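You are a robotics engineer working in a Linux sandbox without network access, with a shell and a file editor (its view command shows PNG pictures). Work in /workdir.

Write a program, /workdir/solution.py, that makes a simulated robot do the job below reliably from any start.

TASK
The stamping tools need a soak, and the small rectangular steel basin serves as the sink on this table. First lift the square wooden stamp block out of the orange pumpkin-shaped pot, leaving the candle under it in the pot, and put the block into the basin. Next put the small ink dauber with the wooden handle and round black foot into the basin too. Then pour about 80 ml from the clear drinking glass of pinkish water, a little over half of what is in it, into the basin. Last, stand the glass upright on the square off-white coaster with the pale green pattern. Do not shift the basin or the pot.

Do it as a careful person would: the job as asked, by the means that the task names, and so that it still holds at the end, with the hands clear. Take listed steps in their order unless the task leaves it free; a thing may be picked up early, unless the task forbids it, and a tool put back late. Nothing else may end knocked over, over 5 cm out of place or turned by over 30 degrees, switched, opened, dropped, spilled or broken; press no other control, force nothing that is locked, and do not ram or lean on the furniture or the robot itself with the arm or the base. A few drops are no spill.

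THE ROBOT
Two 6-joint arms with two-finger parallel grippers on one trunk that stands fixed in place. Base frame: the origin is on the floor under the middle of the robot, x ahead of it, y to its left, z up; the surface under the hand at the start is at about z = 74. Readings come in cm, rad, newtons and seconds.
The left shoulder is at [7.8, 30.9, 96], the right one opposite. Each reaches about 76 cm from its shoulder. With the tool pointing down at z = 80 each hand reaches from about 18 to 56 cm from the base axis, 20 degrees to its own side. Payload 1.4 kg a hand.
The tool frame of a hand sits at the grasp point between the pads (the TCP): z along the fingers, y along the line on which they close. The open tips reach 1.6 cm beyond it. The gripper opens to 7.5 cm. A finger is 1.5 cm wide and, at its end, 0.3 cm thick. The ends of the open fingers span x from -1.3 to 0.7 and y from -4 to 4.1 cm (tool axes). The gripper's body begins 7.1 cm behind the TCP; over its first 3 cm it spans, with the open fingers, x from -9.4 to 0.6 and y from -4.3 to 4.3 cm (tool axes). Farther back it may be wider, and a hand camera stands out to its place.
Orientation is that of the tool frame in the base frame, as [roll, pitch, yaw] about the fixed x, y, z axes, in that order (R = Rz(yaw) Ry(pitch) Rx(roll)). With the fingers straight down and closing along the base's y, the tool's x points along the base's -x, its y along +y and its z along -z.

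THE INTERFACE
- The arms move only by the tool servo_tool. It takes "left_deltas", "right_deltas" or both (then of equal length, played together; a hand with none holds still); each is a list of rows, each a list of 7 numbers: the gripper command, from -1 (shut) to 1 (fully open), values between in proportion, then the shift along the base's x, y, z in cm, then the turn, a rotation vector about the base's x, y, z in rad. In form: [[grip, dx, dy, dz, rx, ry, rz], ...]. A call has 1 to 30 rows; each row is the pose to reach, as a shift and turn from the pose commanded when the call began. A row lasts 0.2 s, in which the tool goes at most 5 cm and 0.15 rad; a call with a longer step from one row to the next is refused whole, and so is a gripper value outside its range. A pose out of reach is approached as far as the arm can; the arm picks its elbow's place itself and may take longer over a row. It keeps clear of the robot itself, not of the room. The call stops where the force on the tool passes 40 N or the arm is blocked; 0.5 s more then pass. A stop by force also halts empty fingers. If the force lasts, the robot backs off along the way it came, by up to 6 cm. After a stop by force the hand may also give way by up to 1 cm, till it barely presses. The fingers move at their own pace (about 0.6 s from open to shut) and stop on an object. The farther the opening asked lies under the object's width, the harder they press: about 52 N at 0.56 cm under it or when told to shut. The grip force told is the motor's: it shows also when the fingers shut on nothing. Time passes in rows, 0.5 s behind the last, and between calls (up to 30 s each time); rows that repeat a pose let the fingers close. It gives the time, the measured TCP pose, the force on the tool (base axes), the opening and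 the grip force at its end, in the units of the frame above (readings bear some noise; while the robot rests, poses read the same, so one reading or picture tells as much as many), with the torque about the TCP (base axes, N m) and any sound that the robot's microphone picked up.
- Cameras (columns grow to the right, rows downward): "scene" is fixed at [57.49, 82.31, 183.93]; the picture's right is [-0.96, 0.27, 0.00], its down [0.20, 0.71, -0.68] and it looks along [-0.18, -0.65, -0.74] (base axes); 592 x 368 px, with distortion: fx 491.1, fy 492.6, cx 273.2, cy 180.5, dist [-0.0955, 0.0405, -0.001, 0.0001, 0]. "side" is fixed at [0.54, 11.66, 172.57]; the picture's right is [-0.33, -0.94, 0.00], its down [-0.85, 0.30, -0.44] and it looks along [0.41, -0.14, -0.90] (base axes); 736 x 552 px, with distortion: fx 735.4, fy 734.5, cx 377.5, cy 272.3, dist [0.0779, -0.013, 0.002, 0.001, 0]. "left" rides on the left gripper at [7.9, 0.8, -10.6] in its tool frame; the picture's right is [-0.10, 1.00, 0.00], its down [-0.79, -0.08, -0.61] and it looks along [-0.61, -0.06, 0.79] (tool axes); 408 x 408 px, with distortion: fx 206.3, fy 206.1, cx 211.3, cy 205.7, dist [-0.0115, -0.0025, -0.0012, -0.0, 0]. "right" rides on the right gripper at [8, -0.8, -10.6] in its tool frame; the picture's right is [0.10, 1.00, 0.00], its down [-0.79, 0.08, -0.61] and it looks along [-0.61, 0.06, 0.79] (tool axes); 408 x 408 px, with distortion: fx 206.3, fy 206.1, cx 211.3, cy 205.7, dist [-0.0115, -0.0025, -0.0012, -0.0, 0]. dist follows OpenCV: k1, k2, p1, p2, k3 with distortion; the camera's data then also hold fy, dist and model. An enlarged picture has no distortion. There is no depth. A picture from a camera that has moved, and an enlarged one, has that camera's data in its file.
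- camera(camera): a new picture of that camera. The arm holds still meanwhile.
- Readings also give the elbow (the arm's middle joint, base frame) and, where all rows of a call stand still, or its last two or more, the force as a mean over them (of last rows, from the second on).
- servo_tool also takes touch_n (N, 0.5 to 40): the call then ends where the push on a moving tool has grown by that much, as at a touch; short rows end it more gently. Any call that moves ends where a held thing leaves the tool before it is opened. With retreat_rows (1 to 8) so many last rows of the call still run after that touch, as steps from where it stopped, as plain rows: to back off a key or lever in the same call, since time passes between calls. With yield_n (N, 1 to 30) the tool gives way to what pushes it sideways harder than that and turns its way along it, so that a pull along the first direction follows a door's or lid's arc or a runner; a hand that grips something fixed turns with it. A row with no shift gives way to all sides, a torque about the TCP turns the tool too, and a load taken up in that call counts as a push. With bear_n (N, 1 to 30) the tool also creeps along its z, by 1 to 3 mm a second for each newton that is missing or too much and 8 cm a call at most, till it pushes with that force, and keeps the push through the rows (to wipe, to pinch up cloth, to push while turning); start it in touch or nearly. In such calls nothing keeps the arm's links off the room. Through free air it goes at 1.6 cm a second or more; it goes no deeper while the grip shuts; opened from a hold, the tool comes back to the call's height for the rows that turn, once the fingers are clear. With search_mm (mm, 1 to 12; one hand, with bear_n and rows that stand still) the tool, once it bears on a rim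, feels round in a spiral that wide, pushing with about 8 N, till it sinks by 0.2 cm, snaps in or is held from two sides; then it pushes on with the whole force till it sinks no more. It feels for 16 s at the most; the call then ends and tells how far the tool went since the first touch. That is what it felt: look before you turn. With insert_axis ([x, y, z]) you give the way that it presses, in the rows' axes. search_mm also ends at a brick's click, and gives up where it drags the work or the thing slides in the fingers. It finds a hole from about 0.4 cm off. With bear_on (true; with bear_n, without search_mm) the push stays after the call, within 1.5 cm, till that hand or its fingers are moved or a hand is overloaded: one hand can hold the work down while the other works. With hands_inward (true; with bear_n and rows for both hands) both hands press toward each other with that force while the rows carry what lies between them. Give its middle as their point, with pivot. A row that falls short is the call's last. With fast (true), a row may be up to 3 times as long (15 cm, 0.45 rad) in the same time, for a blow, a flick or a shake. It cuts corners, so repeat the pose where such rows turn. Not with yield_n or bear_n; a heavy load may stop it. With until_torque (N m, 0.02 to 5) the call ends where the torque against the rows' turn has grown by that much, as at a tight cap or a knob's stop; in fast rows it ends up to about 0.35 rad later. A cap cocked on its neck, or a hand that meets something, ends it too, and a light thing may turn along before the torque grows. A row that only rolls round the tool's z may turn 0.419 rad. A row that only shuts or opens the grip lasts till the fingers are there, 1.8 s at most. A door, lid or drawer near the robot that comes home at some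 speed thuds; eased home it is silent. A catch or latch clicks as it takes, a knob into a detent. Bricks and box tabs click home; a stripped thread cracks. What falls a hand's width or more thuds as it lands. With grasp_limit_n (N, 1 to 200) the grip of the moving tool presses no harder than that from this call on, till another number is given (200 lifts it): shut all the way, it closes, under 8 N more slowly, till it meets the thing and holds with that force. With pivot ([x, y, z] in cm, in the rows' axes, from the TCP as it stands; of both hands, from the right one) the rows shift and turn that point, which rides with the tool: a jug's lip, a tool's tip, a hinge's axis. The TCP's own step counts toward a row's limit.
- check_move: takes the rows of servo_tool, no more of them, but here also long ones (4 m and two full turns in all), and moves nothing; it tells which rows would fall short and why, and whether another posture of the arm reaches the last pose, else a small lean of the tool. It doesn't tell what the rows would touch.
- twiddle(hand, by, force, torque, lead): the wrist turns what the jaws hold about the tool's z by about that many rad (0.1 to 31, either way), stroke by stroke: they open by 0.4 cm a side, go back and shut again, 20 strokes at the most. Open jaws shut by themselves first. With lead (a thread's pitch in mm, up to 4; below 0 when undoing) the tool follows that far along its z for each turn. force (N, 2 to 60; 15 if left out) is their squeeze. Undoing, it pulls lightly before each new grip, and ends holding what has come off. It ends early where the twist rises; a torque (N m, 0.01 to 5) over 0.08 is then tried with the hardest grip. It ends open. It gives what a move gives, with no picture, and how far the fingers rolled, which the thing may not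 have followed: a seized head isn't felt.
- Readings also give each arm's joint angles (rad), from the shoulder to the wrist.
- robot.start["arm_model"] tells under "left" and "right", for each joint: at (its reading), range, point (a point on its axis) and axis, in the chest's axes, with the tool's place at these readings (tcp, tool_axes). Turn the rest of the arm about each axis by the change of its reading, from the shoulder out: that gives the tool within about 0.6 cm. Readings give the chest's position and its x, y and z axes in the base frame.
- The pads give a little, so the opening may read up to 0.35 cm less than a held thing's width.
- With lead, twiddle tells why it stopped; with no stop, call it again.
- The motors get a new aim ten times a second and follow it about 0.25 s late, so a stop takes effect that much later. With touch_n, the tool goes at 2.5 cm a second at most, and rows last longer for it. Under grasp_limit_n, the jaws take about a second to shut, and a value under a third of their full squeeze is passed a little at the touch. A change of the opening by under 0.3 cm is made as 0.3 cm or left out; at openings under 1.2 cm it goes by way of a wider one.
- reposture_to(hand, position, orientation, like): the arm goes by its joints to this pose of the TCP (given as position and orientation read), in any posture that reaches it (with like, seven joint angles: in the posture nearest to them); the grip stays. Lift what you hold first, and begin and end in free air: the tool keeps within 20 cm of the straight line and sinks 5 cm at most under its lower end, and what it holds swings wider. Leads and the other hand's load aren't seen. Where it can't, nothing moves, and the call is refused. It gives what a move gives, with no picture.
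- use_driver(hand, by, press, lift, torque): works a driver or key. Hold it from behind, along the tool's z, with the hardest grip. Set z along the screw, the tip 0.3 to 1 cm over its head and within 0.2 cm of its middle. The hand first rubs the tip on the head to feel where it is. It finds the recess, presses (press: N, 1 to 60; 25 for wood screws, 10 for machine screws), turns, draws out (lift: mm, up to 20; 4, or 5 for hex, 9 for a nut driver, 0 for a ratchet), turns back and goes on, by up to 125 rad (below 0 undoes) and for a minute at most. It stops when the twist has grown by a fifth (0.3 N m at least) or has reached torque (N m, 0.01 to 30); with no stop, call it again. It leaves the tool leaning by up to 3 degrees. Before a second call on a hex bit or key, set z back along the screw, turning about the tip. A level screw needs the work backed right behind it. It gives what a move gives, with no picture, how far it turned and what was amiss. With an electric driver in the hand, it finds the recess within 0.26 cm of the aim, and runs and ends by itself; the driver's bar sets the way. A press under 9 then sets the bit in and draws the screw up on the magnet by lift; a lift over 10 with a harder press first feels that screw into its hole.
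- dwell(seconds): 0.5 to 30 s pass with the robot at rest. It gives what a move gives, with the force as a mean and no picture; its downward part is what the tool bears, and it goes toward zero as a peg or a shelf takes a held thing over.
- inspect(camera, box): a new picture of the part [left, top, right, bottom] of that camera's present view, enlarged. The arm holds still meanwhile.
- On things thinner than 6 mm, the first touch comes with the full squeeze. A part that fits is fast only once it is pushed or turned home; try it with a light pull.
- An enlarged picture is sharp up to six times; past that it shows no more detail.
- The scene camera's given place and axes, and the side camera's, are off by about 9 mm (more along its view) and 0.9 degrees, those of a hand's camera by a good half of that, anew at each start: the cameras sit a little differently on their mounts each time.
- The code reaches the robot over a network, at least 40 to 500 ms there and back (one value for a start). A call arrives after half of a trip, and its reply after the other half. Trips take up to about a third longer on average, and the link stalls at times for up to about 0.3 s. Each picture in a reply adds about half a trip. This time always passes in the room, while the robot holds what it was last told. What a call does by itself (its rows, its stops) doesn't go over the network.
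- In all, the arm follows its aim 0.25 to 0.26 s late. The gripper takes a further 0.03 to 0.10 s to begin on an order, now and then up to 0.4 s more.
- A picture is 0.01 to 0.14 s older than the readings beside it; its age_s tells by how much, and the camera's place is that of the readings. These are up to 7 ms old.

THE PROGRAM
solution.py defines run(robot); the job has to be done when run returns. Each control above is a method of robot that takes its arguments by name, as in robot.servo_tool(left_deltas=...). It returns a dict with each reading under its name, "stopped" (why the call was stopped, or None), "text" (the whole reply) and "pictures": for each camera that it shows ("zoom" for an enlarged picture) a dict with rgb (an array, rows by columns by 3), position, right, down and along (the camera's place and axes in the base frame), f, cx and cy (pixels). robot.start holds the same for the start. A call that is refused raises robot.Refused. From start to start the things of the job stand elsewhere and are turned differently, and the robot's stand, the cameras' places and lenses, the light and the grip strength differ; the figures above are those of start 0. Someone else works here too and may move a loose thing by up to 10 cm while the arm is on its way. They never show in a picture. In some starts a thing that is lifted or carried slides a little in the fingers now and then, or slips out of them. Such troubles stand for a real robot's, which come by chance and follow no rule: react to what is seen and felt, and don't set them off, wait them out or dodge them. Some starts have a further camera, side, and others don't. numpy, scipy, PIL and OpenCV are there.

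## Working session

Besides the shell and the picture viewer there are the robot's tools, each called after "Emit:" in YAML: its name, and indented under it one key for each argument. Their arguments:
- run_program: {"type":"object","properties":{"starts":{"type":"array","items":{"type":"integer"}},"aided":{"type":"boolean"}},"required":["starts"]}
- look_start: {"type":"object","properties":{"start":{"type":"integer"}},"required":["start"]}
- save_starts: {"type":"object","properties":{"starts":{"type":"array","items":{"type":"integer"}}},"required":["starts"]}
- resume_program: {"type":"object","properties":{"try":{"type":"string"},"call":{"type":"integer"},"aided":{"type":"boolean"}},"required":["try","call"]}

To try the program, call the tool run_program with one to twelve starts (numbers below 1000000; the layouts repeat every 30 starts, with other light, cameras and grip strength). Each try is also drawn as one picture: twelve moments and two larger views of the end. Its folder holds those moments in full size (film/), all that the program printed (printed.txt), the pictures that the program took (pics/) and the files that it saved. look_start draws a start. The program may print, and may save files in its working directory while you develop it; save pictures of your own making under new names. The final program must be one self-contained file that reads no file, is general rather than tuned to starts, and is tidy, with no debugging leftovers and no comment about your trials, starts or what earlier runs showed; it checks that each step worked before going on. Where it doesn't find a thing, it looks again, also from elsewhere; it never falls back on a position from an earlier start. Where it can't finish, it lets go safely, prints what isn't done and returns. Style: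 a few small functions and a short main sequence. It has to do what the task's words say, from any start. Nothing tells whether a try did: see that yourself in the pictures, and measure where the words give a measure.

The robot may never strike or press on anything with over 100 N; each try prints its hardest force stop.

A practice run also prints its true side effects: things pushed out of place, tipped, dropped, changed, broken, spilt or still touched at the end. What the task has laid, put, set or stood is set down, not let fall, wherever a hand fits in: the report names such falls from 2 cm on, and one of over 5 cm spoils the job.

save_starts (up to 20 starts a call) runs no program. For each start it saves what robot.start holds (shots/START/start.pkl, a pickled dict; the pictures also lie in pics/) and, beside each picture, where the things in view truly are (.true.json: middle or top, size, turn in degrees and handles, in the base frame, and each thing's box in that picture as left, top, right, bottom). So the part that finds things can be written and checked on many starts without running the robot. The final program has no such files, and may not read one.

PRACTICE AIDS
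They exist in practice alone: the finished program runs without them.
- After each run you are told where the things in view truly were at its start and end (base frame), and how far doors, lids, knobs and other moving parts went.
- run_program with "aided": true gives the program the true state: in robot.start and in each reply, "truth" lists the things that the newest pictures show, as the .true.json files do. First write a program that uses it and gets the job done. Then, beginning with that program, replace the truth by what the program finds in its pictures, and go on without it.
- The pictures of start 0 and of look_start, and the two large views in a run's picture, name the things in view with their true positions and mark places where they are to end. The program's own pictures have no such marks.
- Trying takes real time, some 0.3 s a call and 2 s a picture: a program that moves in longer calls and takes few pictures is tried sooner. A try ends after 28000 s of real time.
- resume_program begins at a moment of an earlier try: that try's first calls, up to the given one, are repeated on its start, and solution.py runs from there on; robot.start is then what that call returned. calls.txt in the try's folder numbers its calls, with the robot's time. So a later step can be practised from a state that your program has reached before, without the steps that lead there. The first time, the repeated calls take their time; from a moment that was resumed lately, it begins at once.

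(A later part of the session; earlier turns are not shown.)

```bash
cd /workdir && awk '/== close_on glass/{p=1} p' runs/013_start12/log.txt | grep -v -e take -e ' r   ' -e ' r Z' -e held | sed 's/fix\[.*//' | cut -c1-200 | head -150
```

```text
== close_on glass cpu 47
  88 t141 r  2 ( 57.6 -26.0  86.7 h -70 p 36) -> ( 57.7 -26.0  86.8 h -71 p 36) d[ 0.04 -0.05  0.05] w3.80 F[-7. -2. -1.] 
  89 t142 r  4 ( 57.5 -26.4  84.0 h -70 p 35) -> ( 57.5 -26.5  83.2 h -70 p 34) d[-0.   -0.06 -0.85] w3.80 F[7. 2. 0.] 
  90 t143 r  2 ( 57.5 -26.4  82.2 h -70 p 35) -> ( 57.3 -26.5  81.9 h -70 p 35) d[-0.22 -0.1  -0.35] w3.80 F[12.  4. -0.] 
     92 fit 0.64 moved 0.41 33.8 rim [-1.07  3.99 -0.94] pitch 32.9 roll -1.1 ( 61.4 -25.7  74.0 y 130 t  2) true( 61.2 -25.1  74.0 y-145 t  0)
  93 t145 r  3 ( 57.6 -26.4  84.1 h -70 p 35) -> ( 57.8 -26.4  84.7 h -70 p 35) d[0.17 0.02 0.64] w3.80 F[-12.  -4.  -0.] 
  94 t146 r  3 ( 57.6 -26.4  82.3 h -70 p 35) -> ( 57.9 -26.3  83.0 h -70 p 35) d[0.35 0.14 0.72] w3.80 F[6. 2. 2.] 
  95 t147 r  2 ( 57.9 -26.3  83.0 h -70 p 35) -> ( 58.0 -26.3  82.9 h -70 p 35) d[ 0.1   0.03 -0.07] w0.44 F[2. 2. 3.] 
  96 t148 r  1 ( 58.0 -26.3  83.8 h -70 p 35) -> ( 58.0 -26.3  83.0 h -70 p 35) d[-0.04 -0.04 -0.85] w0.44 F[-13.  -2.  -3.] 
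  97 t149 r  1 ( 58.0 -26.3  83.9 h -70 p 35) -> ( 56.9 -26.4  83.3 h -70 p 35) d[-1.14 -0.1  -0.51] w0.44 F[-13.  -3.  -3.] 
  98 t150 r  1 ( 58.0 -26.3  84.2 h -70 p 35) -> ( 57.8 -26.3  83.5 h -69 p 35) d[-0.23 -0.03 -0.74] w0.44 F[ 7.  1. -3.] 
  99 t150 r  1 ( 58.0 -26.3  84.4 h -70 p 35) -> ( 57.8 -26.3  83.6 h -70 p 35) d[-0.28  0.01 -0.83] w0.44 F[14.  5. -4.] 
  100 t151 r  1 ( 58.0 -26.3  84.5 h -70 p 35) -> ( 58.0 -26.1  84.0 h -70 p 35) d[-0.08  0.18 -0.49] w0.44 F[-3. -1. -5.] 
  101 t152 r  1 ( 58.0 -26.3  84.9 h -70 p 35) -> ( 58.0 -26.2  84.5 h -70 p 35) d[-0.01  0.02 -0.34] w0.44 F[ 2.  2. -6.] 
  102 t153 r  1 ( 58.0 -26.3  85.4 h -70 p 35) -> ( 58.1 -26.2  85.6 h -70 p 35) d[0.07 0.06 0.13] w0.44 F[ 5.  3. -6.] 
     104 fit 0.79 moved 0.49 36.2 rim [-0.33  3.78 -0.  ] pitch 32.9 roll 3.4 ( 61.6 -25.5  76.7 y 128 t  3) true( 61.6 -24.9  76.3 y-148 t  2)
== approach basin cpu 48
  106 t164 r 42 ( 34.9   6.3  99.3 h  31 p 33) -> ( 35.5   4.9 100.5 h  30 p 29) d[ 0.57 -1.38  1.16] w0.40 F[-6. -6. -9.] 
  107 t165 r  2 ( 34.9   6.3  99.3 h  31 p 33) -> ( 35.0   6.3  98.2 h  31 p 31) d[ 0.12 -0.   -1.1 ] w0.40 F[ 5.  4. -0.] 
  111 t174 r 19 ( 49.8   4.8  91.8 h  31 p 33) -> ( 49.3   4.4  92.4 h  31 p 33) d[-0.48 -0.37  0.54] w0.28 F[-6. -6. -5.] 
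     116 fit 0.85 moved 1.46 8.3 rim [0.04 3.74 0.7 ] pitch 25.2 roll 3.9 ( 48.7   8.6  82.9 y-128 t  8) true( 48.4   7.9  82.0 y -46 t  8)
water 138 (1.27)
== tip  cpu 56
  117 t179 r  4 ( 49.6   4.8  93.8 h  30 p 34) -> ( 49.7   5.3  92.6 h  31 p 33) d[ 0.06  0.47 -1.13] w0.24 F[13. 10. -1.] 
  118 t181 r  5 ( 49.1   5.0  94.5 h  29 p 46) -> ( 48.9   5.0  94.1 h  32 p 44) d[-0.15  0.03 -0.41] w0.24 F[ 4.  2. -5.] 
  119 t183 r  6 ( 47.8   5.3  94.4 h  23 p 62) -> ( 48.0   5.5  93.9 h  28 p 62) d[ 0.25  0.21 -0.52] w0.24 F[ 4.  5. -4.] 
  120 t186 r 13 ( 46.3   5.7  93.4 h  15 p 77) -> ( 46.8   6.0  95.3 h  16 p 80) d[0.49 0.32 1.94] w0.24 F[-0. -2. -2.] 
  121 t188 r  9 ( 46.1   5.8  93.1 h  14 p 79) -> ( 46.0   5.7  93.2 h  14 p 80) d[-0.05 -0.07  0.05] w0.24 F[-1. -3. -2.] 
  122 t193 r 22 ( 49.9   4.8  92.6 h  31 p 25) -> ( 49.5   4.7  94.0 h  24 p 27) d[-0.33 -0.02  1.4 ] w0.24 F[ 0. -0. -2.] 
  123 t194 r  3 ( 49.9   4.8  92.6 h  31 p 25) -> ( 49.8   4.5  91.2 h  29 p 23) d[-0.04 -0.25 -1.37] w0.24 F[12.  8. -2.] 
  124 t195 r  1 ( 49.9   4.8  92.6 h  31 p 25) -> ( 50.0   4.7  92.8 h  31 p 25) d[ 0.13 -0.07  0.21] w0.24 F[13. 10. -0.] 
tilt 63.1 -> 63.8
     127 fit 0.86 moved 0.50 1.9 rim [0.23 3.76 1.14] pitch 24.9 roll 4.7 ( 48.2   8.0  82.6 y-126 t  1) true( 48.2   8.1  82.0 y -46 t  1)
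water 86 (0.96)
== tip  cpu 56
  128 t200 r  4 ( 49.6   4.8  94.2 h  31 p 34) -> ( 49.3   4.7  93.8 h  32 p 32) d[-0.25 -0.05 -0.37] w0.24 F[ 7.  6. -1.] 
  129 t201 r  5 ( 48.9   5.0  94.9 h  29 p 45) -> ( 48.7   5.0  94.6 h  32 p 44) d[-0.18  0.04 -0.34] w0.24 F[6. 4. 0.] 
  130 t203 r  8 ( 46.6   5.6  94.2 h  20 p 70) -> ( 47.1   6.0  94.4 h  25 p 71) d[0.46 0.43 0.2 ] w0.24 F[ 2.  2. -3.] 
  131 t206 r 10 ( 45.3   6.0  92.9 h  12 p 83) -> ( 45.7   5.9  94.1 h  12 p 85) d[ 0.42 -0.04  1.23] w0.24 F[ 2.  1. -1.] 
  132 t207 r  3 ( 45.0   6.0  92.6 h  10 p 85) -> ( 44.9   5.9  92.2 h   9 p 86) d[-0.09 -0.14 -0.34] w0.24 F[-0. -2. -1.] 
  133 t210 r  9 ( 44.9   6.0  92.5 h   9 p 86) -> ( 44.9   5.9  92.3 h   9 p 86) d[-0.01 -0.13 -0.23] w0.24 F[-2. -4. -2.] 
  134 t215 r 24 ( 49.9   4.7  93.1 h  31 p 25) -> ( 49.3   4.8  94.6 h  25 p 27) d[-0.61  0.09  1.58] w0.24 F[-3. -2. -4.] 
  135 t216 r  3 ( 49.9   4.7  93.1 h  31 p 25) -> ( 49.9   4.5  92.9 h  29 p 25) d[ 0.03 -0.24 -0.11] w0.24 F[ 7.  5. -1.] 
tilt 70.0 -> 70.7
     138 fit 0.84 moved 1.08 6.7 rim [0.29 3.73 1.27] pitch 31.7 roll 4.8 ( 47.2   7.3  82.8 y-127 t  8) true( 47.7   7.6  81.7 y -47 t  8)
water 76 (1.30)
== tip  cpu 57
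Setback: row 1 steps farther than a row can; nothing moved
== pour  cpu 57
== pick_up glass cpu 57
== approach basin cpu 57
  139 t225 r 21 ( 34.9   5.8 100.9 h  32 p 32) -> ( 34.7   5.8 101.0 h  33 p 32) d[-0.22 -0.    0.09] w0.20 F[-5. -5. -7.] 
  143 t233 r 14 ( 49.8   4.7  93.1 h  32 p 32) -> ( 50.0   4.6  93.6 h  33 p 32) d[ 0.12 -0.14  0.46] w0.20 F[ 1.  2. -0.] 
     148 fit 0.80 moved 0.82 3.7 rim [0.57 3.75 1.89] pitch 32.3 roll 8.3 ( 48.3   7.7  82.8 y-125 t  3) true( 47.6   7.4  81.5 y -43 t  4)
water 73 (1.22)
== tip  cpu 65
  149 t238 r  4 ( 49.5   4.6  94.7 h  33 p 40) -> ( 49.3   4.6  92.9 h  35 p 38) d[-0.22 -0.07 -1.8 ] w0.24 F[ 5.  5. -3.] 
  150 t240 r  5 ( 48.7   4.9  95.4 h  33 p 51) -> ( 48.6   5.0  94.8 h  36 p 50) d[-0.13  0.1  -0.57] w0.24 F[ 6.  5. -2.] 
  151 t242 r  9 ( 45.9   5.6  94.3 h  23 p 76) -> ( 46.6   6.0  95.2 h  29 p 77) d[0.68 0.43 0.93] w0.24 F[ 1.  0. -0.] 
  152 t244 r  3 ( 45.5   5.7  93.9 h  21 p 80) -> ( 45.5   5.6  94.2 h  21 p 81) d[-0.01 -0.08  0.26] w0.24 F[ 0. -2. -1.] 
  153 t245 r  4 ( 45.2   5.8  93.7 h  20 p 82) -> ( 45.3   5.8  93.8 h  20 p 82) d[0.05 0.03 0.11] w0.24 F[ 0.  0. -1.] 
  154 t247 r  9 ( 45.2   5.8  93.6 h  20 p 82) -> ( 45.1   5.7  93.7 h  20 p 82) d[-0.07 -0.06  0.04] w0.24 F[ 0.  0. -1.] 
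  155 t252 r 22 ( 49.9   4.5  93.6 h  33 p 33) -> ( 49.4   4.3  94.1 h  25 p 30) d[-0.55 -0.27  0.54] w0.24 F[-9. -6. -6.] 
  156 t253 r  3 ( 49.9   4.5  93.6 h  33 p 33) -> ( 50.0   4.6  93.3 h  32 p 32) d[ 0.11  0.09 -0.25] w0.20 F[ 8.  5. -0.] 
tilt 63.1 -> 63.5
     159 fit 0.81 moved 0.92 5.8 rim [0.6  3.72 1.87] pitch 38.0 roll 8.6 ( 47.3   7.7  82.8 y-125 t  7) true( 47.1   7.5  81.2 y -44 t  5)
water 77 (1.23)
== tip  cpu 66
Setback: row 1 steps farther than a row can; nothing moved
== pour  cpu 66
== pick_up glass cpu 66
== approach basin cpu 66
  160 t261 r 16 ( 31.7   5.7 101.8 h  25 p 39) -> ( 31.8   5.1 101.7 h  27 p 38) d[ 0.08 -0.64 -0.16] w0.20 F[-2. -2. -4.] 
  164 t270 r 18 ( 51.2   5.6  93.4 h  60 p 39) -> ( 51.4   6.3  94.3 h  58 p 40) d[0.19 0.66 0.88] w0.20 F[ 0.  0. -1.] 
  165 t271 r  2 ( 51.2   5.6  93.4 h  60 p 39) -> ( 51.0   5.2  91.5 h  60 p 37) d[-0.19 -0.39 -1.91] w0.20 F[12.  7. -2.] 
  166 t272 r  1 ( 51.2   5.6  93.4 h  60 p 39) -> ( 51.5   5.6  93.5 h  61 p 39) d[ 0.22 -0.07  0.09] w0.20 F[ 9.  6. -4.] 
     171 fit 0.79 moved 0.12 0.9 rim [0.66 3.71 1.82] pitch 38.1 roll 8.7 ( 48.5   7.4  81.5 y -96 t  2) true( 47.8   7.5  80.6 y -15 t  5)
water 77 (1.09)
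== tip  cpu 74
  172 t278 r  4 ( 51.0   6.0  94.8 h  63 p 41) -> ( 50.8   6.1  94.8 h  64 p 41) d[-0.17  0.16 -0.08] w0.20 F[ 4.  2. -3.] 
  173 t279 r  5 ( 50.1   6.2  95.8 h  62 p 46) -> ( 49.8   6.3  95.4 h  66 p 45) d[-0.31  0.06 -0.35] w0.24 F[ 6.  4. -3.] 
  174 t282 r  9 ( 47.1   7.0  95.2 h  58 p 65) -> ( 47.3   7.4  95.1 h  64 p 65) d[ 0.16  0.44 -0.14] w0.24 F[ 4.  4. -3.] 
  175 t283 r  4 ( 46.5   7.1  94.8 h  56 p 68) -> ( 46.7   7.1  95.9 h  56 p 70) d[ 0.14 -0.03  1.05] w0.24 F[-1. -1. -0.] 
  176 t284 r  3 ( 46.2   7.2  94.6 h  55 p 70) -> ( 46.2   7.3  94.6 h  55 p 71) d[-0.05  0.03  0.05] w0.24 F[-0.  0. -1.] 
  177 t286 r  9 ( 46.2   7.2  94.6 h  55 p 70) -> ( 46.2   7.2  94.6 h  55 p 71) d[-0.01 -0.06  0.01] w0.24 F[ 0. -3. -2.] 
  178 t291 r 22 ( 51.4   5.8  93.5 h  63 p 39) -> ( 51.5   5.8  94.6 h  55 p 32) d[ 0.06 -0.06  1.09] w0.24 F[-13. -10.  -8.] 
  179 t293 r  3 ( 51.4   5.8  93.5 h  63 p 39) -> ( 51.4   5.7  91.7 h  61 p 37) d[-0.03 -0.1  -1.81] w0.20 F[-2.  1. -5.] 
  180 t293 r  1 ( 51.4   5.8  93.5 h  63 p 39) -> ( 51.6   5.9  93.4 h  63 p 39) d[ 0.21  0.07 -0.11] w0.20 F[-4. -2. -6.] 
tilt 63.1 -> 63.4
     183 fit 0.79 moved 0.26 2.2 rim [0.63 3.76 1.96] pitch 40.3 roll 9.0 ( 48.1   8.1  82.9 y -95 t  2) true( 47.4   8.4  82.4 y -15 t  1)
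water 76 (1.02)
== tip  cpu 74
  184 t298 r  4 ( 51.0   5.8  94.9 h  64 p 43) -> ( 50.8   5.6  94.9 h  65 p 43) d[-0.23 -0.2   0.09] w0.20 F[ 9.  5. -1.] 
  185 t299 r  5 ( 50.1   6.1  95.8 h  63 p 48) -> ( 50.0   5.9  95.3 h  66 p 47) d[-0.1  -0.12 -0.48] w0.24 F[ 8.  8. -3.] 
  186 t302 r  9 ( 47.1   6.9  95.3 h  59 p 66) -> ( 47.0   7.0  94.9 h  66 p 65) d[-0.08  0.18 -0.38] w0.24 F[ 3.  1. -3.] 
  187 t304 r  7 ( 46.0   7.2  94.5 h  55 p 72) -> ( 46.4   7.6  95.9 h  54 p 74) d[0.43 0.43 1.46] w0.24 F[ 0.  1. -1.] 
  188 t305 r  3 ( 45.7   7.2  94.2 h  54 p 74) -> ( 45.5   7.2  94.4 h  55 p 74) d[-0.13 -0.08  0.18] w0.24 F[-0.  0. -2.] 
  189 t307 r  9 ( 45.6   7.3  94.1 h  54 p 74) -> ( 45.5   7.0  93.6 h  55 p 74) d[-0.13 -0.24 -0.54] w0.24 F[-2. -2. -2.] 
  190 t312 r 23 ( 51.4   5.7  93.5 h  63 p 41) -> ( 51.5   5.6  94.9 h  55 p 34) d[ 0.06 -0.06  1.39] w0.20 F[-13.  -8.  -7.] 
  191 t313 r  3 ( 51.4   5.7  93.5 h  63 p 41) -> ( 51.5   5.8  92.1 h  62 p 39) d[ 0.04  0.07 -1.41] w0.20 F[ 6.  5. -1.] 
  192 t314 r  1 ( 51.4   5.7  93.5 h  63 p 41) -> ( 51.5   5.8  93.6 h  64 p 42) d[0.09 0.13 0.08] w0.20 F[10.  7. -2.] 
tilt 67.4 -> 68.0
     195 fit 0.55 moved 3.18 19.7 rim [1.37 3.41 2.88] pitch 59.6 roll 14.2 ( 48.4   6.0  83.3 y -95 t 17) true( 46.4   8.8  74.4 y   3 t  0)
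water 56 (0.48)
Setback: the glass slipped out of the fingers
  197 t320 r  7 ( 46.4   2.0  97.7 h  65 p 44) -> ( 46.6   2.2  97.7 h  65 p 44) d[0.16 0.25 0.02] w0.00 F[-8. -3. -2.] 
  198 t322 r  2 ( 46.6   2.2  97.7 h  65 p 44) -> ( 46.6   2.2  97.7 h  65 p 44) d[0.02 0.03 0.01] w7.52 F[-2. -0.  1.] 
== pour  cpu 76
== pick_up glass cpu 76
== approach glass cpu 92
  199 t340 r  9 ( 48.4   5.2  89.8 h  40 p 25) -> ( 48.5   5.1  90.2 h  41 p 27) d[ 0.14 -0.15  0.43] w7.52 F[1. 1. 2.] 
  202 t344 r  6 ( 48.4   5.4  86.8 h  40 p 25) -> ( 48.0   5.2  86.5 h  39 p 24) d[-0.38 -0.21 -0.32] w7.52 F[-8. -8. -0.] 
== close_on glass cpu 96
  205 t347 r  2 ( 47.3   5.3  86.7 h  40 p 26) -> ( 47.5   5.5  86.6 h  41 p 26) d[ 0.16  0.19 -0.11] w3.80 F[-4. -2. -0.] 
  206 t348 r  3 ( 48.4   5.6  84.6 h  40 p 25) -> ( 48.4   5.7  84.7 h  40 p 25) d[-0.02  0.15  0.1 ] w3.80 F[-7. -5.  0.] 
  207 t349 r  3 ( 48.4   5.6  82.8 h  40 p 25) -> ( 48.3   5.6  82.8 h  40 p 25) d[-0.05  0.05  0.04] w3.80 F[2. 2. 2.] 
     209 fit 0.69 moved 1.30 25.9 rim [-1.43  3.66 -0.25] pitch 21.7 roll -1.0 ( 47.2   9.7  74.5 y-120 t  4) true( 46.4   8.8  74.4 y   3 t  0)
  210 t351 r  2 ( 48.0   5.3  82.9 h  40 p 27) -> ( 48.1   5.2  82.8 h  40 p 27) d[ 0.13 -0.02 -0.03] w0.56 F[1. 1. 1.] 
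  211 t352 r  1 ( 48.1   5.2  83.7 h  40 p 27) -> ( 48.1   5.2  82.9 h  40 p 27) d[-0.03 -0.02 -0.85] w0.56 F[-2. -3. -3.] 
  212 t353 r  1 ( 48.1   5.2  83.8 h  40 p 27) -> ( 48.1   5.0  83.5 h  40 p 27) d[ 0.01 -0.22 -0.27] w0.52 F[-4. -2. -4.] 
  213 t354 r  1 ( 48.1   5.2  84.4 h  40 p 27) -> ( 48.1   5.0  83.9 h  40 p 27) d[ 0.01 -0.29 -0.51] w0.52 F[-2. -1. -5.] 
  214 t354 r  1 ( 48.1   5.2  84.8 h  40 p 27) -> ( 48.0   5.1  84.6 h  40 p 27) d[-0.13 -0.15 -0.2 ] w0.44 F[ 5.  5. -2.] 
  215 t355 r  1 ( 48.1   5.2  85.5 h  40 p 27) -> ( 47.9   5.0  84.7 h  40 p 27) d[-0.19 -0.2  -0.78] w0.44 F[ 3.  3. -4.] 
  216 t356 r  1 ( 48.1   5.2  85.6 h  40 p 27) -> ( 47.9   5.0  85.3 h  40 p 27) d[-0.23 -0.23 -0.38] w0.44 F[-1. -1. -5.] 
  217 t357 r  1 ( 48.1   5.2  86.2 h  40 p 27) -> ( 47.9   5.2  85.9 h  40 p 27) d[-0.23 -0.09 -0.23] w0.44 F[ 5.  3. -4.] 
     219 fit 0.73 moved 0.94 26.0 rim [-0.3   3.61  0.  ] pitch 24.2 roll 1.0 ( 46.1   8.3  76.9 y-120 t  3) true( 46.3   8.5  76.2 y   6 t  1)
== approach basin cpu 97
  220 t364 r 27 ( 38.3   5.4  97.7 h  42 p 24) -> ( 38.8   5.9  99.5 h  42 p 26) d[0.47 0.45 1.82] w0.40 F[-7. -6. -7.] 
  221 t365 r  1 ( 38.3   5.4  97.7 h  42 p 24) -> ( 38.5   5.6  97.3 h  42 p 24) d[ 0.22  0.19 -0.35] w0.36 F[6. 6. 1.] 
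  226 t377 r 31 ( 48.4   3.5  90.5 h   7 p 24) -> ( 47.7   3.2  90.2 h   8 p 27) d[-0.77 -0.24 -0.29] w0.36 F[-10.  -8.  -6.] 
     231 fit 0.78 moved 0.44 2.2 rim [-0.22  3.63  0.33] pitch 22.7 roll 1.7 ( 47.9   7.1  81.0 y-151 t  3) true( 47.8   7.3  80.5 y -21 t  3)
water 71 (0.99)
== tip  cpu 105
  232 t383 r  4 ( 48.3   3.5  91.6 h   7 p 34) -> ( 48.3   3.4  90.3 h   8 p 32) d[-0.03 -0.12 -1.31] w0.36 F[12. 10. -1.] 
  233 t384 r  5 ( 47.9   3.6  92.1 h   6 p 47) -> ( 47.7   3.5  91.8 h   8 p 47) d[-0.14 -0.05 -0.3 ] w0.36 F[ 4.  4. -2.] 
  234 t387 r  9 ( 46.1   4.1  90.8 h  -1 p 78) -> ( 46.7   4.4  92.2 h   3 p 79) d[0.56 0.37 1.45] w0.36 F[ 2.  1. -1.] 
  235 t388 r  2 ( 45.8   4.1  90.4 h  -2 p 81) -> ( 45.8   4.0  90.0 h  -2 p 82) d[-0.06 -0.12 -0.41] w0.36 F[-1.  0. -2.] 
  236 t389 r  4 ( 45.6   4.2  90.2 h  -3 p 84) -> ( 45.9   4.2  90.6 h  -3 p 84) d[0.26 0.04 0.43] w0.36 F[-0.  0. -2.] 
  237 t391 r  9 ( 45.6   4.2  90.2 h  -3 p 84) -> ( 45.5   4.2  90.1 h  -3 p 84) d[-0.09 -0.02 -0.06] w0.36 F[-1. -1. -2.] 
  238 t396 r 22 ( 48.4   3.5  90.8 h   7 p 23) -> ( 48.0   3.4  91.5 h   4 p 27) d[-0.47 -0.01  0.69] w0.36 F[-2. -1. -3.] 
  239 t397 r  2 ( 48.4   3.5  90.8 h   7 p 23) -> ( 48.3   3.3  90.4 h   6 p 22) d[-0.1  -0.14 -0.43] w0.36 F[-2. -2. -3.] 
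tilt 63.1 -> 63.4
     242 fit 0.79 moved 0.06 1.0 rim [-0.19  3.68  0.3 ] pitch 22.5 roll 2.0 ( 48.2   6.8  81.0 y-152 t  1) true( 48.2   7.0  80.4 y -22 t  3)
water 68 (0.86)
== tip  cpu 106
  243 t402 r  4 ( 48.2   3.5  91.6 h   6 p 34) -> ( 48.0   3.2  90.5 h   7 p 32) d[-0.29 -0.22 -1.11] w0.36 F[11. 10. -1.] 
  244 t403 r  5 ( 47.8   3.6  92.0 h   5 p 47) -> ( 47.8   3.7  91.9 h   7 p 47) d[-0.02  0.11 -0.09] w0.36 F[ 6.  5. -3.] 
  245 t406 r 10 ( 46.1   4.0  90.6 h  -1 p 78) -> ( 46.8   4.4  91.8 h   2 p 81) d[0.72 0.33 1.16] w0.36 F[1. 0. 0.] 
  246 t407 r  3 ( 45.7   4.1  90.1 h  -3 p 84) -> ( 45.8   4.2  90.4 h  -3 p 85) d[0.15 0.02 0.32] w0.36 F[ 1.  0. -0.] 
  247 t408 r  4 ( 45.5   4.2  89.8 h  -4 p 86) -> ( 45.5   4.1  89.8 h  -4 p 86) d[ 0.04 -0.05  0.01] w0.36 F[ 0.  1. -1.] 
```

```bash
cd /workdir && cat build.sh && wc -l src/*.py && cat src/00* 2>/dev/null; cat src/10_geometry.py src/20_vision.py
```

```text
#!/bin/bash
# usage: build.sh [dev]
cd /workdir
python - "$1" <<'P'
import glob,sys
fs=sorted(glob.glob('src/[0-8]*.py'))+(['src/90_dev.py'] if sys.argv[1]=='dev' else [])
s='\n\n\n'.join(open(f).read().strip('\n') for f in fs)+'\n'
compile(s,'solution.py','exec'); open('solution.py','w').write(s); print(len(s.split('\n')),'lines')
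P
  105 src/10_geometry.py
  276 src/20_vision.py
   44 src/25_water.py
  171 src/30_world.py
  206 src/40_plan.py
  123 src/50_arm.py
  228 src/60_steps.py
  122 src/90_dev.py
 1275 total
from collections import namedtuple

import cv2
import numpy as np
from scipy import ndimage
from scipy.spatial.transform import Rotation

TABLE = 74.0
UP = np.array([0.0, 0.0, 1.0])


class Trouble(Exception):
    """A step that could not be done."""


# ---------------------------------------------------------------- poses
# A pose is a 4 x 4 matrix (cm); all of these also work on stacks of poses.

def xyz(x, y, z):
    return np.stack(np.broadcast_arrays(x, y, z), -1).astype(float)


def unit(vectors):
    return vectors / (np.linalg.norm(vectors, axis=-1, keepdims=True) + 1e-9)


def pose(at=(0, 0, 0), turn=(0, 0, 0)):
    at, turn = np.broadcast_arrays(np.asarray(at, float), np.asarray(turn, float))
    out = np.zeros(at.shape[:-1] + (4, 4))
    out[..., :3, :3] = Rotation.from_rotvec(turn.reshape(-1, 3).copy()).as_matrix().reshape(at.shape + (3,))
    out[..., :3, 3], out[..., 3, 3] = at, 1
    return out


def yawed(at, degrees):
    return pose(at, xyz(0, 0, np.radians(degrees)))


def tool_pose(at, heading, pitch):
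    """Fingers down, raised by pitch towards heading (degrees), closing along a level line."""
    return yawed(at, heading) @ pose(turn=xyz(0, np.pi - np.radians(pitch), 0))


def spot(frame):
    return frame[..., :3, 3]


def yaw_of(frame):
    return np.degrees(np.arctan2(frame[..., 1, 0], frame[..., 0, 0]))


def heading_of(tool):
    return np.degrees(np.arctan2(-tool[..., 0, 1], tool[..., 1, 1]))


def tilt_of(frame):
    return np.degrees(np.arccos(np.clip(frame[..., 2, 2], -1, 1)))


def turn_between(a, b):
    return Rotation.from_matrix(b[:3, :3] @ a[:3, :3].T).as_rotvec()


def nudged(frames, step):
    """The poses shifted and turned on the spot by the six numbers of the step, in the base's axes."""
    return pose(spot(frames) + step[:3], step[3:]) @ pose(-spot(frames)) @ frames


def carried(frame, points):
    return points @ np.swapaxes(frame[..., :3, :3], -1, -2) + frame[..., None, :3, 3]


def inverse(frame):
    return np.linalg.inv(frame)


def choices(*axes):
    """Every combination of the values, one array for each axis."""
    return [grid.ravel() for grid in np.meshgrid(*axes, indexing="ij")]


def arc(radius, z, start=0, end=350, count=36):
    angle = np.radians(np.linspace(start, end, count))
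    return xyz(radius * np.cos(angle), radius * np.sin(angle), z)


def line(a, b, count=8):
    return np.linspace(a, b, count, dtype=float)


def sides(half_x, half_y, corner, z, count=10):
    """The four straight sides of a rounded rectangle, anticlockwise."""
    x, y = half_x - corner, half_y - corner
    return [line((half_x, -y, z), (half_x, y, z), count), line((x, half_y, z), (-x, half_y, z), count),
            line((-half_x, y, z), (-half_x, -y, z), count), line((-x, -half_y, z), (x, -half_y, z), count)]


def rounded(half_x, half_y, corner, z, count=64):
    """Evenly spaced points round a rounded rectangle, anticlockwise."""
    ring = np.concatenate([arc(corner, z, 90 * k, 90 * k + 90, 6) + (x * (half_x - corner), y * (half_y - corner), 0)
                           for k, (x, y) in enumerate([(1, 1), (-1, 1), (-1, -1), (1, -1), (1, 1)])])[:25]
    way = np.r_[0, np.cumsum(np.linalg.norm(np.diff(ring, axis=0), axis=1))]
    return np.column_stack([np.interp(np.linspace(0, way[-1], count, endpoint=False), way, part) for part in ring.T])


# ---------------------------------------------------------------- seeing
# A thing is found by laying its outline over a picture and scoring the contrast along it. Each test
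# gets the log colours just inside, on and just outside the outline.

def soft(value, scale):
    return value / (np.abs(value) + scale)


def warmth(colour):
    return colour[..., 0] - colour[..., 2]


def pinkness(colour):
    return colour[..., 0] + colour[..., 2] - 2 * colour[..., 1]


def any_edge(inside, on, outside):
    return soft(np.maximum(np.abs(inside - outside).max(-1) - 0.08, 0), 0.3)


def dark_line(inside, on, outside):
    return soft(np.maximum((np.minimum(inside, outside) - on).mean(-1), -0.03), 0.15)


def any_line(inside, on, outside):
    return soft(np.maximum(np.abs((2 * on - inside - outside).mean(-1)) - 0.5 * np.abs((inside - outside).mean(-1)) - 0.04, 0), 0.12)


def edge_or_line(inside, on, outside):
    return np.maximum(any_edge(inside, on, outside), any_line(inside, on, outside))


def dark_inside(inside, on, outside):
    return soft((outside - inside).mean(-1), 0.5)


def dark_foot(inside, on, outside):
    return soft((outside - on).mean(-1), 0.2)


def steel_inside(inside, on, outside):
    return soft((outside - inside).mean(-1), 0.25) * (warmth(inside) < 0.6)


def steel_outside(inside, on, outside):
    return steel_inside(outside, on, inside)


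def wood_inside(inside, on, outside):
    return soft(np.abs(warmth(outside) - 0.55) - np.abs(warmth(inside) - 0.55), 0.25)


def cream_inside(inside, on, outside):
    return soft(warmth(inside) - warmth(outside), 0.04) * (np.abs(inside - outside).max(-1) < 0.45)


def pink_inside(inside, on, outside):
    return soft(pinkness(inside - outside), 0.06) * (np.abs(warmth(inside - outside)) < 0.3)


ALL, NEAR, FAR = 0, 1, -1


class Outline:
    """Anticlockwise curves on a thing, each with its test and the side of the thing on which it counts."""

    def __init__(self, detail, *parts):
        curves = [curve for _, _, group in parts for curve in group]
        counts = [sum(map(len, group)) for _, _, group in parts]
        self.detail, self.tests, self.ends = detail, [part[0] for part in parts], np.cumsum(counts)[:-1]
        self.side = np.repeat([part[1] for part in parts], counts)
        self.points = np.concatenate(curves)
        self.along = unit(np.concatenate([np.gradient(curve, axis=0) for curve in curves]))
        self.middle = xyz(0, 0, self.points[:, 2].mean())


def mirrored(*curves):
    return [*curves] + [curve[::-1] * (1, -1, 1) for curve in curves]


def flower(z):
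    angle = np.linspace(0, 2 * np.pi, 40, endpoint=False)
    radius = 1.08 + 0.57 * np.abs(np.cos(2.5 * angle)) ** 0.85
    return xyz(radius * np.cos(angle), radius * np.sin(angle), z)


OPEN_FINGERS = Outline(0.1, (dark_inside, ALL, mirrored(
    line((0.6, 4.55, -1.0), (0.6, 4.09, 1.2)), line((0.6, 4.03, 1.5), (0.6, 3.89, 1.5), 3),
    line((0.4, 3.85, 1.4), (-1.1, 3.85, 1.3), 5), line((-1.5, 3.85, 1.0), (-3.4, 3.85, -1.0)))))
TABLE_EDGE = Outline(0.6, (steel_outside, ALL, [line((0, 20, 0), (0, -35, 0), 40)]))
# A thing's frame lies in the middle of its foot; round things face the camera with their x.
OUTLINES = {
    "pot": Outline(0.45, (dark_inside, ALL, [arc(6.2, 11.4)])),
    "block": Outline(0.14, (any_edge, FAR, [rounded(1.97, 1.97, 0.25, 2.3, 56)]), (dark_line, ALL, [flower(2.4)]),
                     (dark_line, NEAR, sides(1.9, 1.9, 0.3, 0.15))),
    "dauber": Outline(0.15, (wood_inside, ALL, mirrored(line((0, 0.85, 3.4), (0, 1.19, 5.8)), arc(1.67, 1.3, 85, 125, 4),
                                                        line((0, 1.12, 6.1), (0, 0.67, 6.9), 3), arc(0.62, 7, 125, 172, 3))),
                      (any_edge, ALL, [arc(1.68, 0.65, -65, 65, 9)]), (dark_inside, ALL, [arc(1.68, 0, -65, 65, 9)])),
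    "basin": Outline(0.17, (any_line, NEAR, [rounded(7.38, 4.88, 1.2, 6)]), (steel_inside, FAR, [rounded(7.33, 4.83, 1.2, 6)]),
                     (dark_foot, NEAR, [rounded(7.5, 5, 1.3, 0.1, 32)]),
                     (steel_outside, FAR, [rounded(7.2, 4.7, 1.1, 2.2, 16)])),
    "glass": Outline(0.16, (dark_line, ALL, [arc(3.85, 9.1, 0, 354, 60)]), (pink_inside, ALL, [arc(3.4, 1.1, -70, 70, 20)])),
    "coaster": Outline(0.2, (cream_inside, ALL, sides(4.76, 4.76, 0.4, 0.5))),
}
# Colours as ranges of brightness, warmth and pinkness against the table's (natural logs), and the
# share of a patch that should show them.
BARE = ((-0.45, -0.05, -0.04), (0.15, 0.04, 0.04), 0.55)
STEEL = ((-1.9, -0.24, -0.06), (0.25, 0.08, 0.07), 0.8)
SHADED_STEEL = ((-1.9, -0.25, -0.07), (-0.12, 0.25, 0.07), 0.55)
ORANGE = ((-1.6, 1.0, -2.5), (0.4, 3.5, 0), 0.8)
WOOD = ((-1.3, 0.3, -0.3), (0.2, 0.95, 0.02), 0.8)
PINK = ((-1.0, -0.06, 0.03), (-0.02, 0.3, 0.3), 0.6)
CREAM = ((-0.15, 0.035, -0.05), (0.35, 0.17, 0.035), 0.8)
PATCHES = {
    "pot": [(arc(7.4, 10.1, count=16), ORANGE)],
    "block": [(arc(0.55, 2.4, count=6), WOOD)],
    "dauber": [(line((0, 0, 1.8), (0, 0, 6.5)), WOOD), (arc(2.6, 3.5, 60, 300, 12) * (1.8, 1, 1), BARE)],
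    "basin": [(rounded(5.5, 3, 0.8, 6, 16), STEEL), (rounded(12, 9.5, 2, 1, 16), BARE), (rounded(6.7, 4.2, 1, 5.6, 16), SHADED_STEEL)],
    "glass": [(np.concatenate([arc(3.4, z, -55, 55, 6) for z in (1.5, 2.1)]), PINK)],
    "coaster": [(rounded(3.9, 3.9, 0.4, 0.6, 16), CREAM), (rounded(5.9, 5.9, 1, 0, 16), BARE)],
}
HULLS = {
    "pot": np.concatenate([arc(9.2, 5, count=12), arc(7, 11.6, count=12)]),
    "block": np.concatenate([side for z in (0, 2.4) for side in sides(2, 2, 0, z, 3)]),
    "dauber": np.concatenate([arc(radius, z, 0, 330, 12) for radius, z in ((1.7, 0), (1.7, 1.3), (1.15, 6), (0.6, 7))]),
    "basin": np.concatenate([rounded(7.5, 5, 1.2, z, 24) for z in (0, 6)]),
    "glass": np.concatenate([arc(3.5 + 0.05 * z, z, 0, 340, 18) for z in (0, 3, 6, 9.2)]),
    "coaster": rounded(4.8, 4.8, 0.1, 0.6, 24),
}
SYMMETRY = {"block": 360, "basin": 180, "coaster": 90}
GRAIN = {"pot": 1.0, "block": 0.35, "dauber": 0.5, "basin": 0.9, "glass": 0.5, "coaster": 1.0}
FINGER = np.array([(0.7, 0, 1.6), (0.7, 0.3, 1.6), (-1.1, 0, 1.5), (0.7, 0.9, -1), (-3.4, 0, -1),
                   (-9.4, 0, -4), (0.7, 0, -7), (0.7, 2.5, -7), (0.7, 2.4, -5)])


def sample(image, pixels, border=cv2.BORDER_CONSTANT):
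    flat = pixels.reshape(-1, pixels.shape[-2], 2).astype(np.float32)
    parts = [cv2.remap(image, flat[k:k + 30000], None, cv2.INTER_LINEAR, borderMode=border)
             for k in range(0, len(flat), 30000)]
    return np.concatenate(parts).reshape(pixels.shape[:-1] + image.shape[2:])


class View:
    """One picture with its camera."""

    def __init__(self, picture):
        self.lens = np.array([[picture["f"], 0, picture["cx"]],
                              [0, picture.get("fy", picture["f"]), picture["cy"]], [0, 0, 1]])
        self.rgb = np.ascontiguousarray(picture["rgb"])
        if picture.get("dist") is not None:
            self.rgb = cv2.undistort(self.rgb, self.lens, np.asarray(picture["dist"], float))
        self.camera = pose(picture["position"])
        self.camera[:3, :3] = np.column_stack([picture["right"], picture["down"], picture["along"]])
        self.free = np.ones(self.rgb.shape[:2], np.float32)
        self.blurred = {}
        self.white = None

    def pixels(self, points, frame=np.eye(4)):
        seen = carried(inverse(self.camera) @ frame, points) @ self.lens.T
        return (seen[..., :2] / np.maximum(seen[..., 2:], 0.5)).astype(np.float32)

    def scale(self, point):
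        """Pixels to the centimetre at that point."""
        return self.lens[0, 0] / np.linalg.norm(point - spot(self.camera))

    def hide(self, points, frame):
        hull = cv2.convexHull(np.round(self.pixels(points, frame)).astype(np.int32))
        cv2.fillConvexPoly(self.free, hull, 0)
        cv2.polylines(self.free, [hull], True, 0, round(self.lens[0, 0] / 40))

    def hide_hand(self, tool, width):
        for side in (1, -1):
            self.hide((FINGER + (0, width / 2, 0)) * (1, side, 1), tool)
        self.hide(xyz(*choices([-9.4, 0.6], [-9, 9], [-5.5, -10])), tool)

    def colours(self, pixels, blur):
        blur = round(blur * 4) / 4
        if blur not in self.blurred:
            self.blurred[blur] = np.log(cv2.GaussianBlur(self.rgb.astype(np.float32), (0, 0), blur) + 10)
        return sample(self.blurred[blur], pixels, cv2.BORDER_REPLICATE)

    def shows(self, points, frames):
        return sample(self.free, self.pixels(points, frames)).mean(-1)

    def table_colour(self, otherwise):
        pixels = self.pixels(xyz(*choices(np.arange(33, 64), np.arange(-46, 36), TABLE)))
        found = self.colours(pixels, 1)[sample(self.free, pixels) > 0.5]
        found = found[np.abs(warmth(found)) < 0.4]
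        if len(found) < 30:
            return otherwise
        return np.median(found[found[:, 1] > np.percentile(found[:, 1], 85) - 0.35], 0)

    def likeness(self, patches, frames):
        """From 0 to 1, how far the patches show their colours at each of the frames."""
        result = 1.0
        for points, (low, high, share) in patches:
            pixels = self.pixels(points, frames)
            colour, free = self.colours(pixels, 1) - self.white, sample(self.free, pixels)
            tone = xyz(colour[..., 1], warmth(colour), pinkness(colour))
            hits = (((tone > low) & (tone < high)).all(-1) * free).sum(-1)
            result = result * np.minimum(hits / np.maximum(free.sum(-1), 0.5 * len(points)) / share, 1)
        return result

    def trace(self, outline, frames):
        """The outline's pixels at each of the frames, their outward directions, and how far each counts."""
        on = self.pixels(outline.points, frames)
        out = unit((self.pixels(outline.points + 0.1 * outline.along, frames) - on)[..., ::-1] * np.float32([-1, 1]))
        sight = unit(spot(inverse(frames) @ self.camera)[:, None] - outline.points)
        faces = (sight * np.cross(outline.along, UP)).sum(-1) - 0.12
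        return on, out, np.where(outline.side == ALL, 1, np.clip(0.5 + 10 * outline.side * faces, 0, 1))

    def contrast(self, outline, on, out, reach, offsets):
        """The tests' results across the outline; offsets and reach are in pixels."""
        across = on[..., None, :] + np.float32(offsets)[:, None] * out[..., None, :]
        lead = round(reach / (offsets[1] - offsets[0]))
        found = [test(part[..., :-2 * lead, :], part[..., lead:-lead, :], part[..., 2 * lead:, :])
                 for test, part in zip(outline.tests, np.split(self.colours(across, 0.45 * reach), outline.ends, 1))]
        return np.concatenate(found, 1) * sample(self.free, across[..., lead:-lead, :])

    def score(self, outline, frames, reach):
        """How well the outline lies on the picture at each of the frames, up to 1."""
        on, out, weight = self.trace(outline, frames)
        found = ndimage.uniform_filter1d(self.contrast(outline, on, out, reach, [-reach, 0, reach])[..., 0], 3)
        shown = np.maximum((weight * sample(self.free, on)).sum(-1), 0.75 * weight.sum(-1))
        return (weight * found * (2 - found)).sum(-1) / shown


def refine(view, outline, frames, shift, turn=(2, 2, 5), rounds=16):
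    """Draws each of the frames to the nearest edges that pass the tests; gives the frames and their scores."""
    sight = spot(inverse(frames) @ view.camera) - outline.middle
    scale = view.lens[0, 0] / np.median(np.linalg.norm(sight, axis=1))
    reach = max(1.4, outline.detail * scale)
    stretch = shift * np.eye(3) + 0.02 * sight[:, :, None] * unit(sight)[:, None]

    def moved(steps):
        shifts = np.einsum("...ij,...j->...i", stretch, steps[..., :3])
        return frames @ pose(outline.middle + shifts, steps[..., 3:] * np.radians(turn)) @ pose(-outline.middle)

    steps = np.zeros((len(frames), 6))
    for spread in np.geomspace(max(shift * scale, reach), 0.6 * reach, rounds):
        on, out, weight = view.trace(outline, moved(steps))
        count = int(5 * spread / reach) + 3
        offsets = np.arange(-count, count + 1) * reach / 2
        pull = np.maximum(view.contrast(outline, on, out, reach, offsets), 0) ** 3 * np.exp(-(offsets[2:-2] / spread) ** 2 / 2)
        miss = pull @ offsets[2:-2] / (pull.sum(-1) + 1e-9)
        weight = weight * soft(pull.sum(-1), 0.02) / (spread ** 2 + miss ** 2)
        slope = ((view.pixels(outline.points, moved(steps + 0.1 * np.eye(6)[:, None])) - on) * out).sum(-1) / 0.1
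        normal = np.einsum("ibp,bp,jbp->bij", slope, weight, slope) + np.eye(6)
        steps += 1.3 * np.linalg.solve(normal, (np.einsum("ibp,bp->bi", slope, weight * miss) - steps)[..., None])[..., 0]
    return moved(steps), view.score(outline, moved(steps), reach) - 0.002 * (steps ** 2).sum(1)


def facing(view, at):
    towards = spot(view.camera) - at
    return yawed(at, np.degrees(np.arctan2(towards[..., 1], towards[..., 0])))


def search(view, name, area, height, benefit=0.0, keep=30):
    """The best fit of a thing that stands at this height in the area, and its score; benefit excuses wrong colours."""
    grain, outline = GRAIN[name], OUTLINES[name]
    x, y, yaw = choices(np.arange(*area[0], grain), np.arange(*area[1], grain), np.arange(0, SYMMETRY.get(name, 1), 10))
    at = xyz(x, y, height)
    frames = yawed(at, yaw) if name in SYMMETRY else facing(view, at)
    alike = benefit + (1 - benefit) * view.likeness(PATCHES[name], frames)
    likely = np.argsort(-alike)[:min(12000, max(keep, np.sum(alike > 0.4)))]
    frames, at, yaw = frames[likely], at[likely], yaw[likely]
    scores = alike[likely] * view.score(outline, frames, max(1.5, 0.75 * grain * view.scale(at.mean(0))))
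    starts = []
    for _ in range(keep):
        starts.append(np.argmax(scores))
        scores[(np.linalg.norm(at - at[starts[-1]], axis=1) < 1.2 * grain) & (np.abs(yaw - yaw[starts[-1]]) < 15)] = -1
    frames, scores = refine(view, outline, frames[starts], 0.7 * grain)
    scores = scores * (benefit + (1 - benefit) * view.likeness(PATCHES[name], frames))
    return frames[np.argmax(scores)], scores.max()
```

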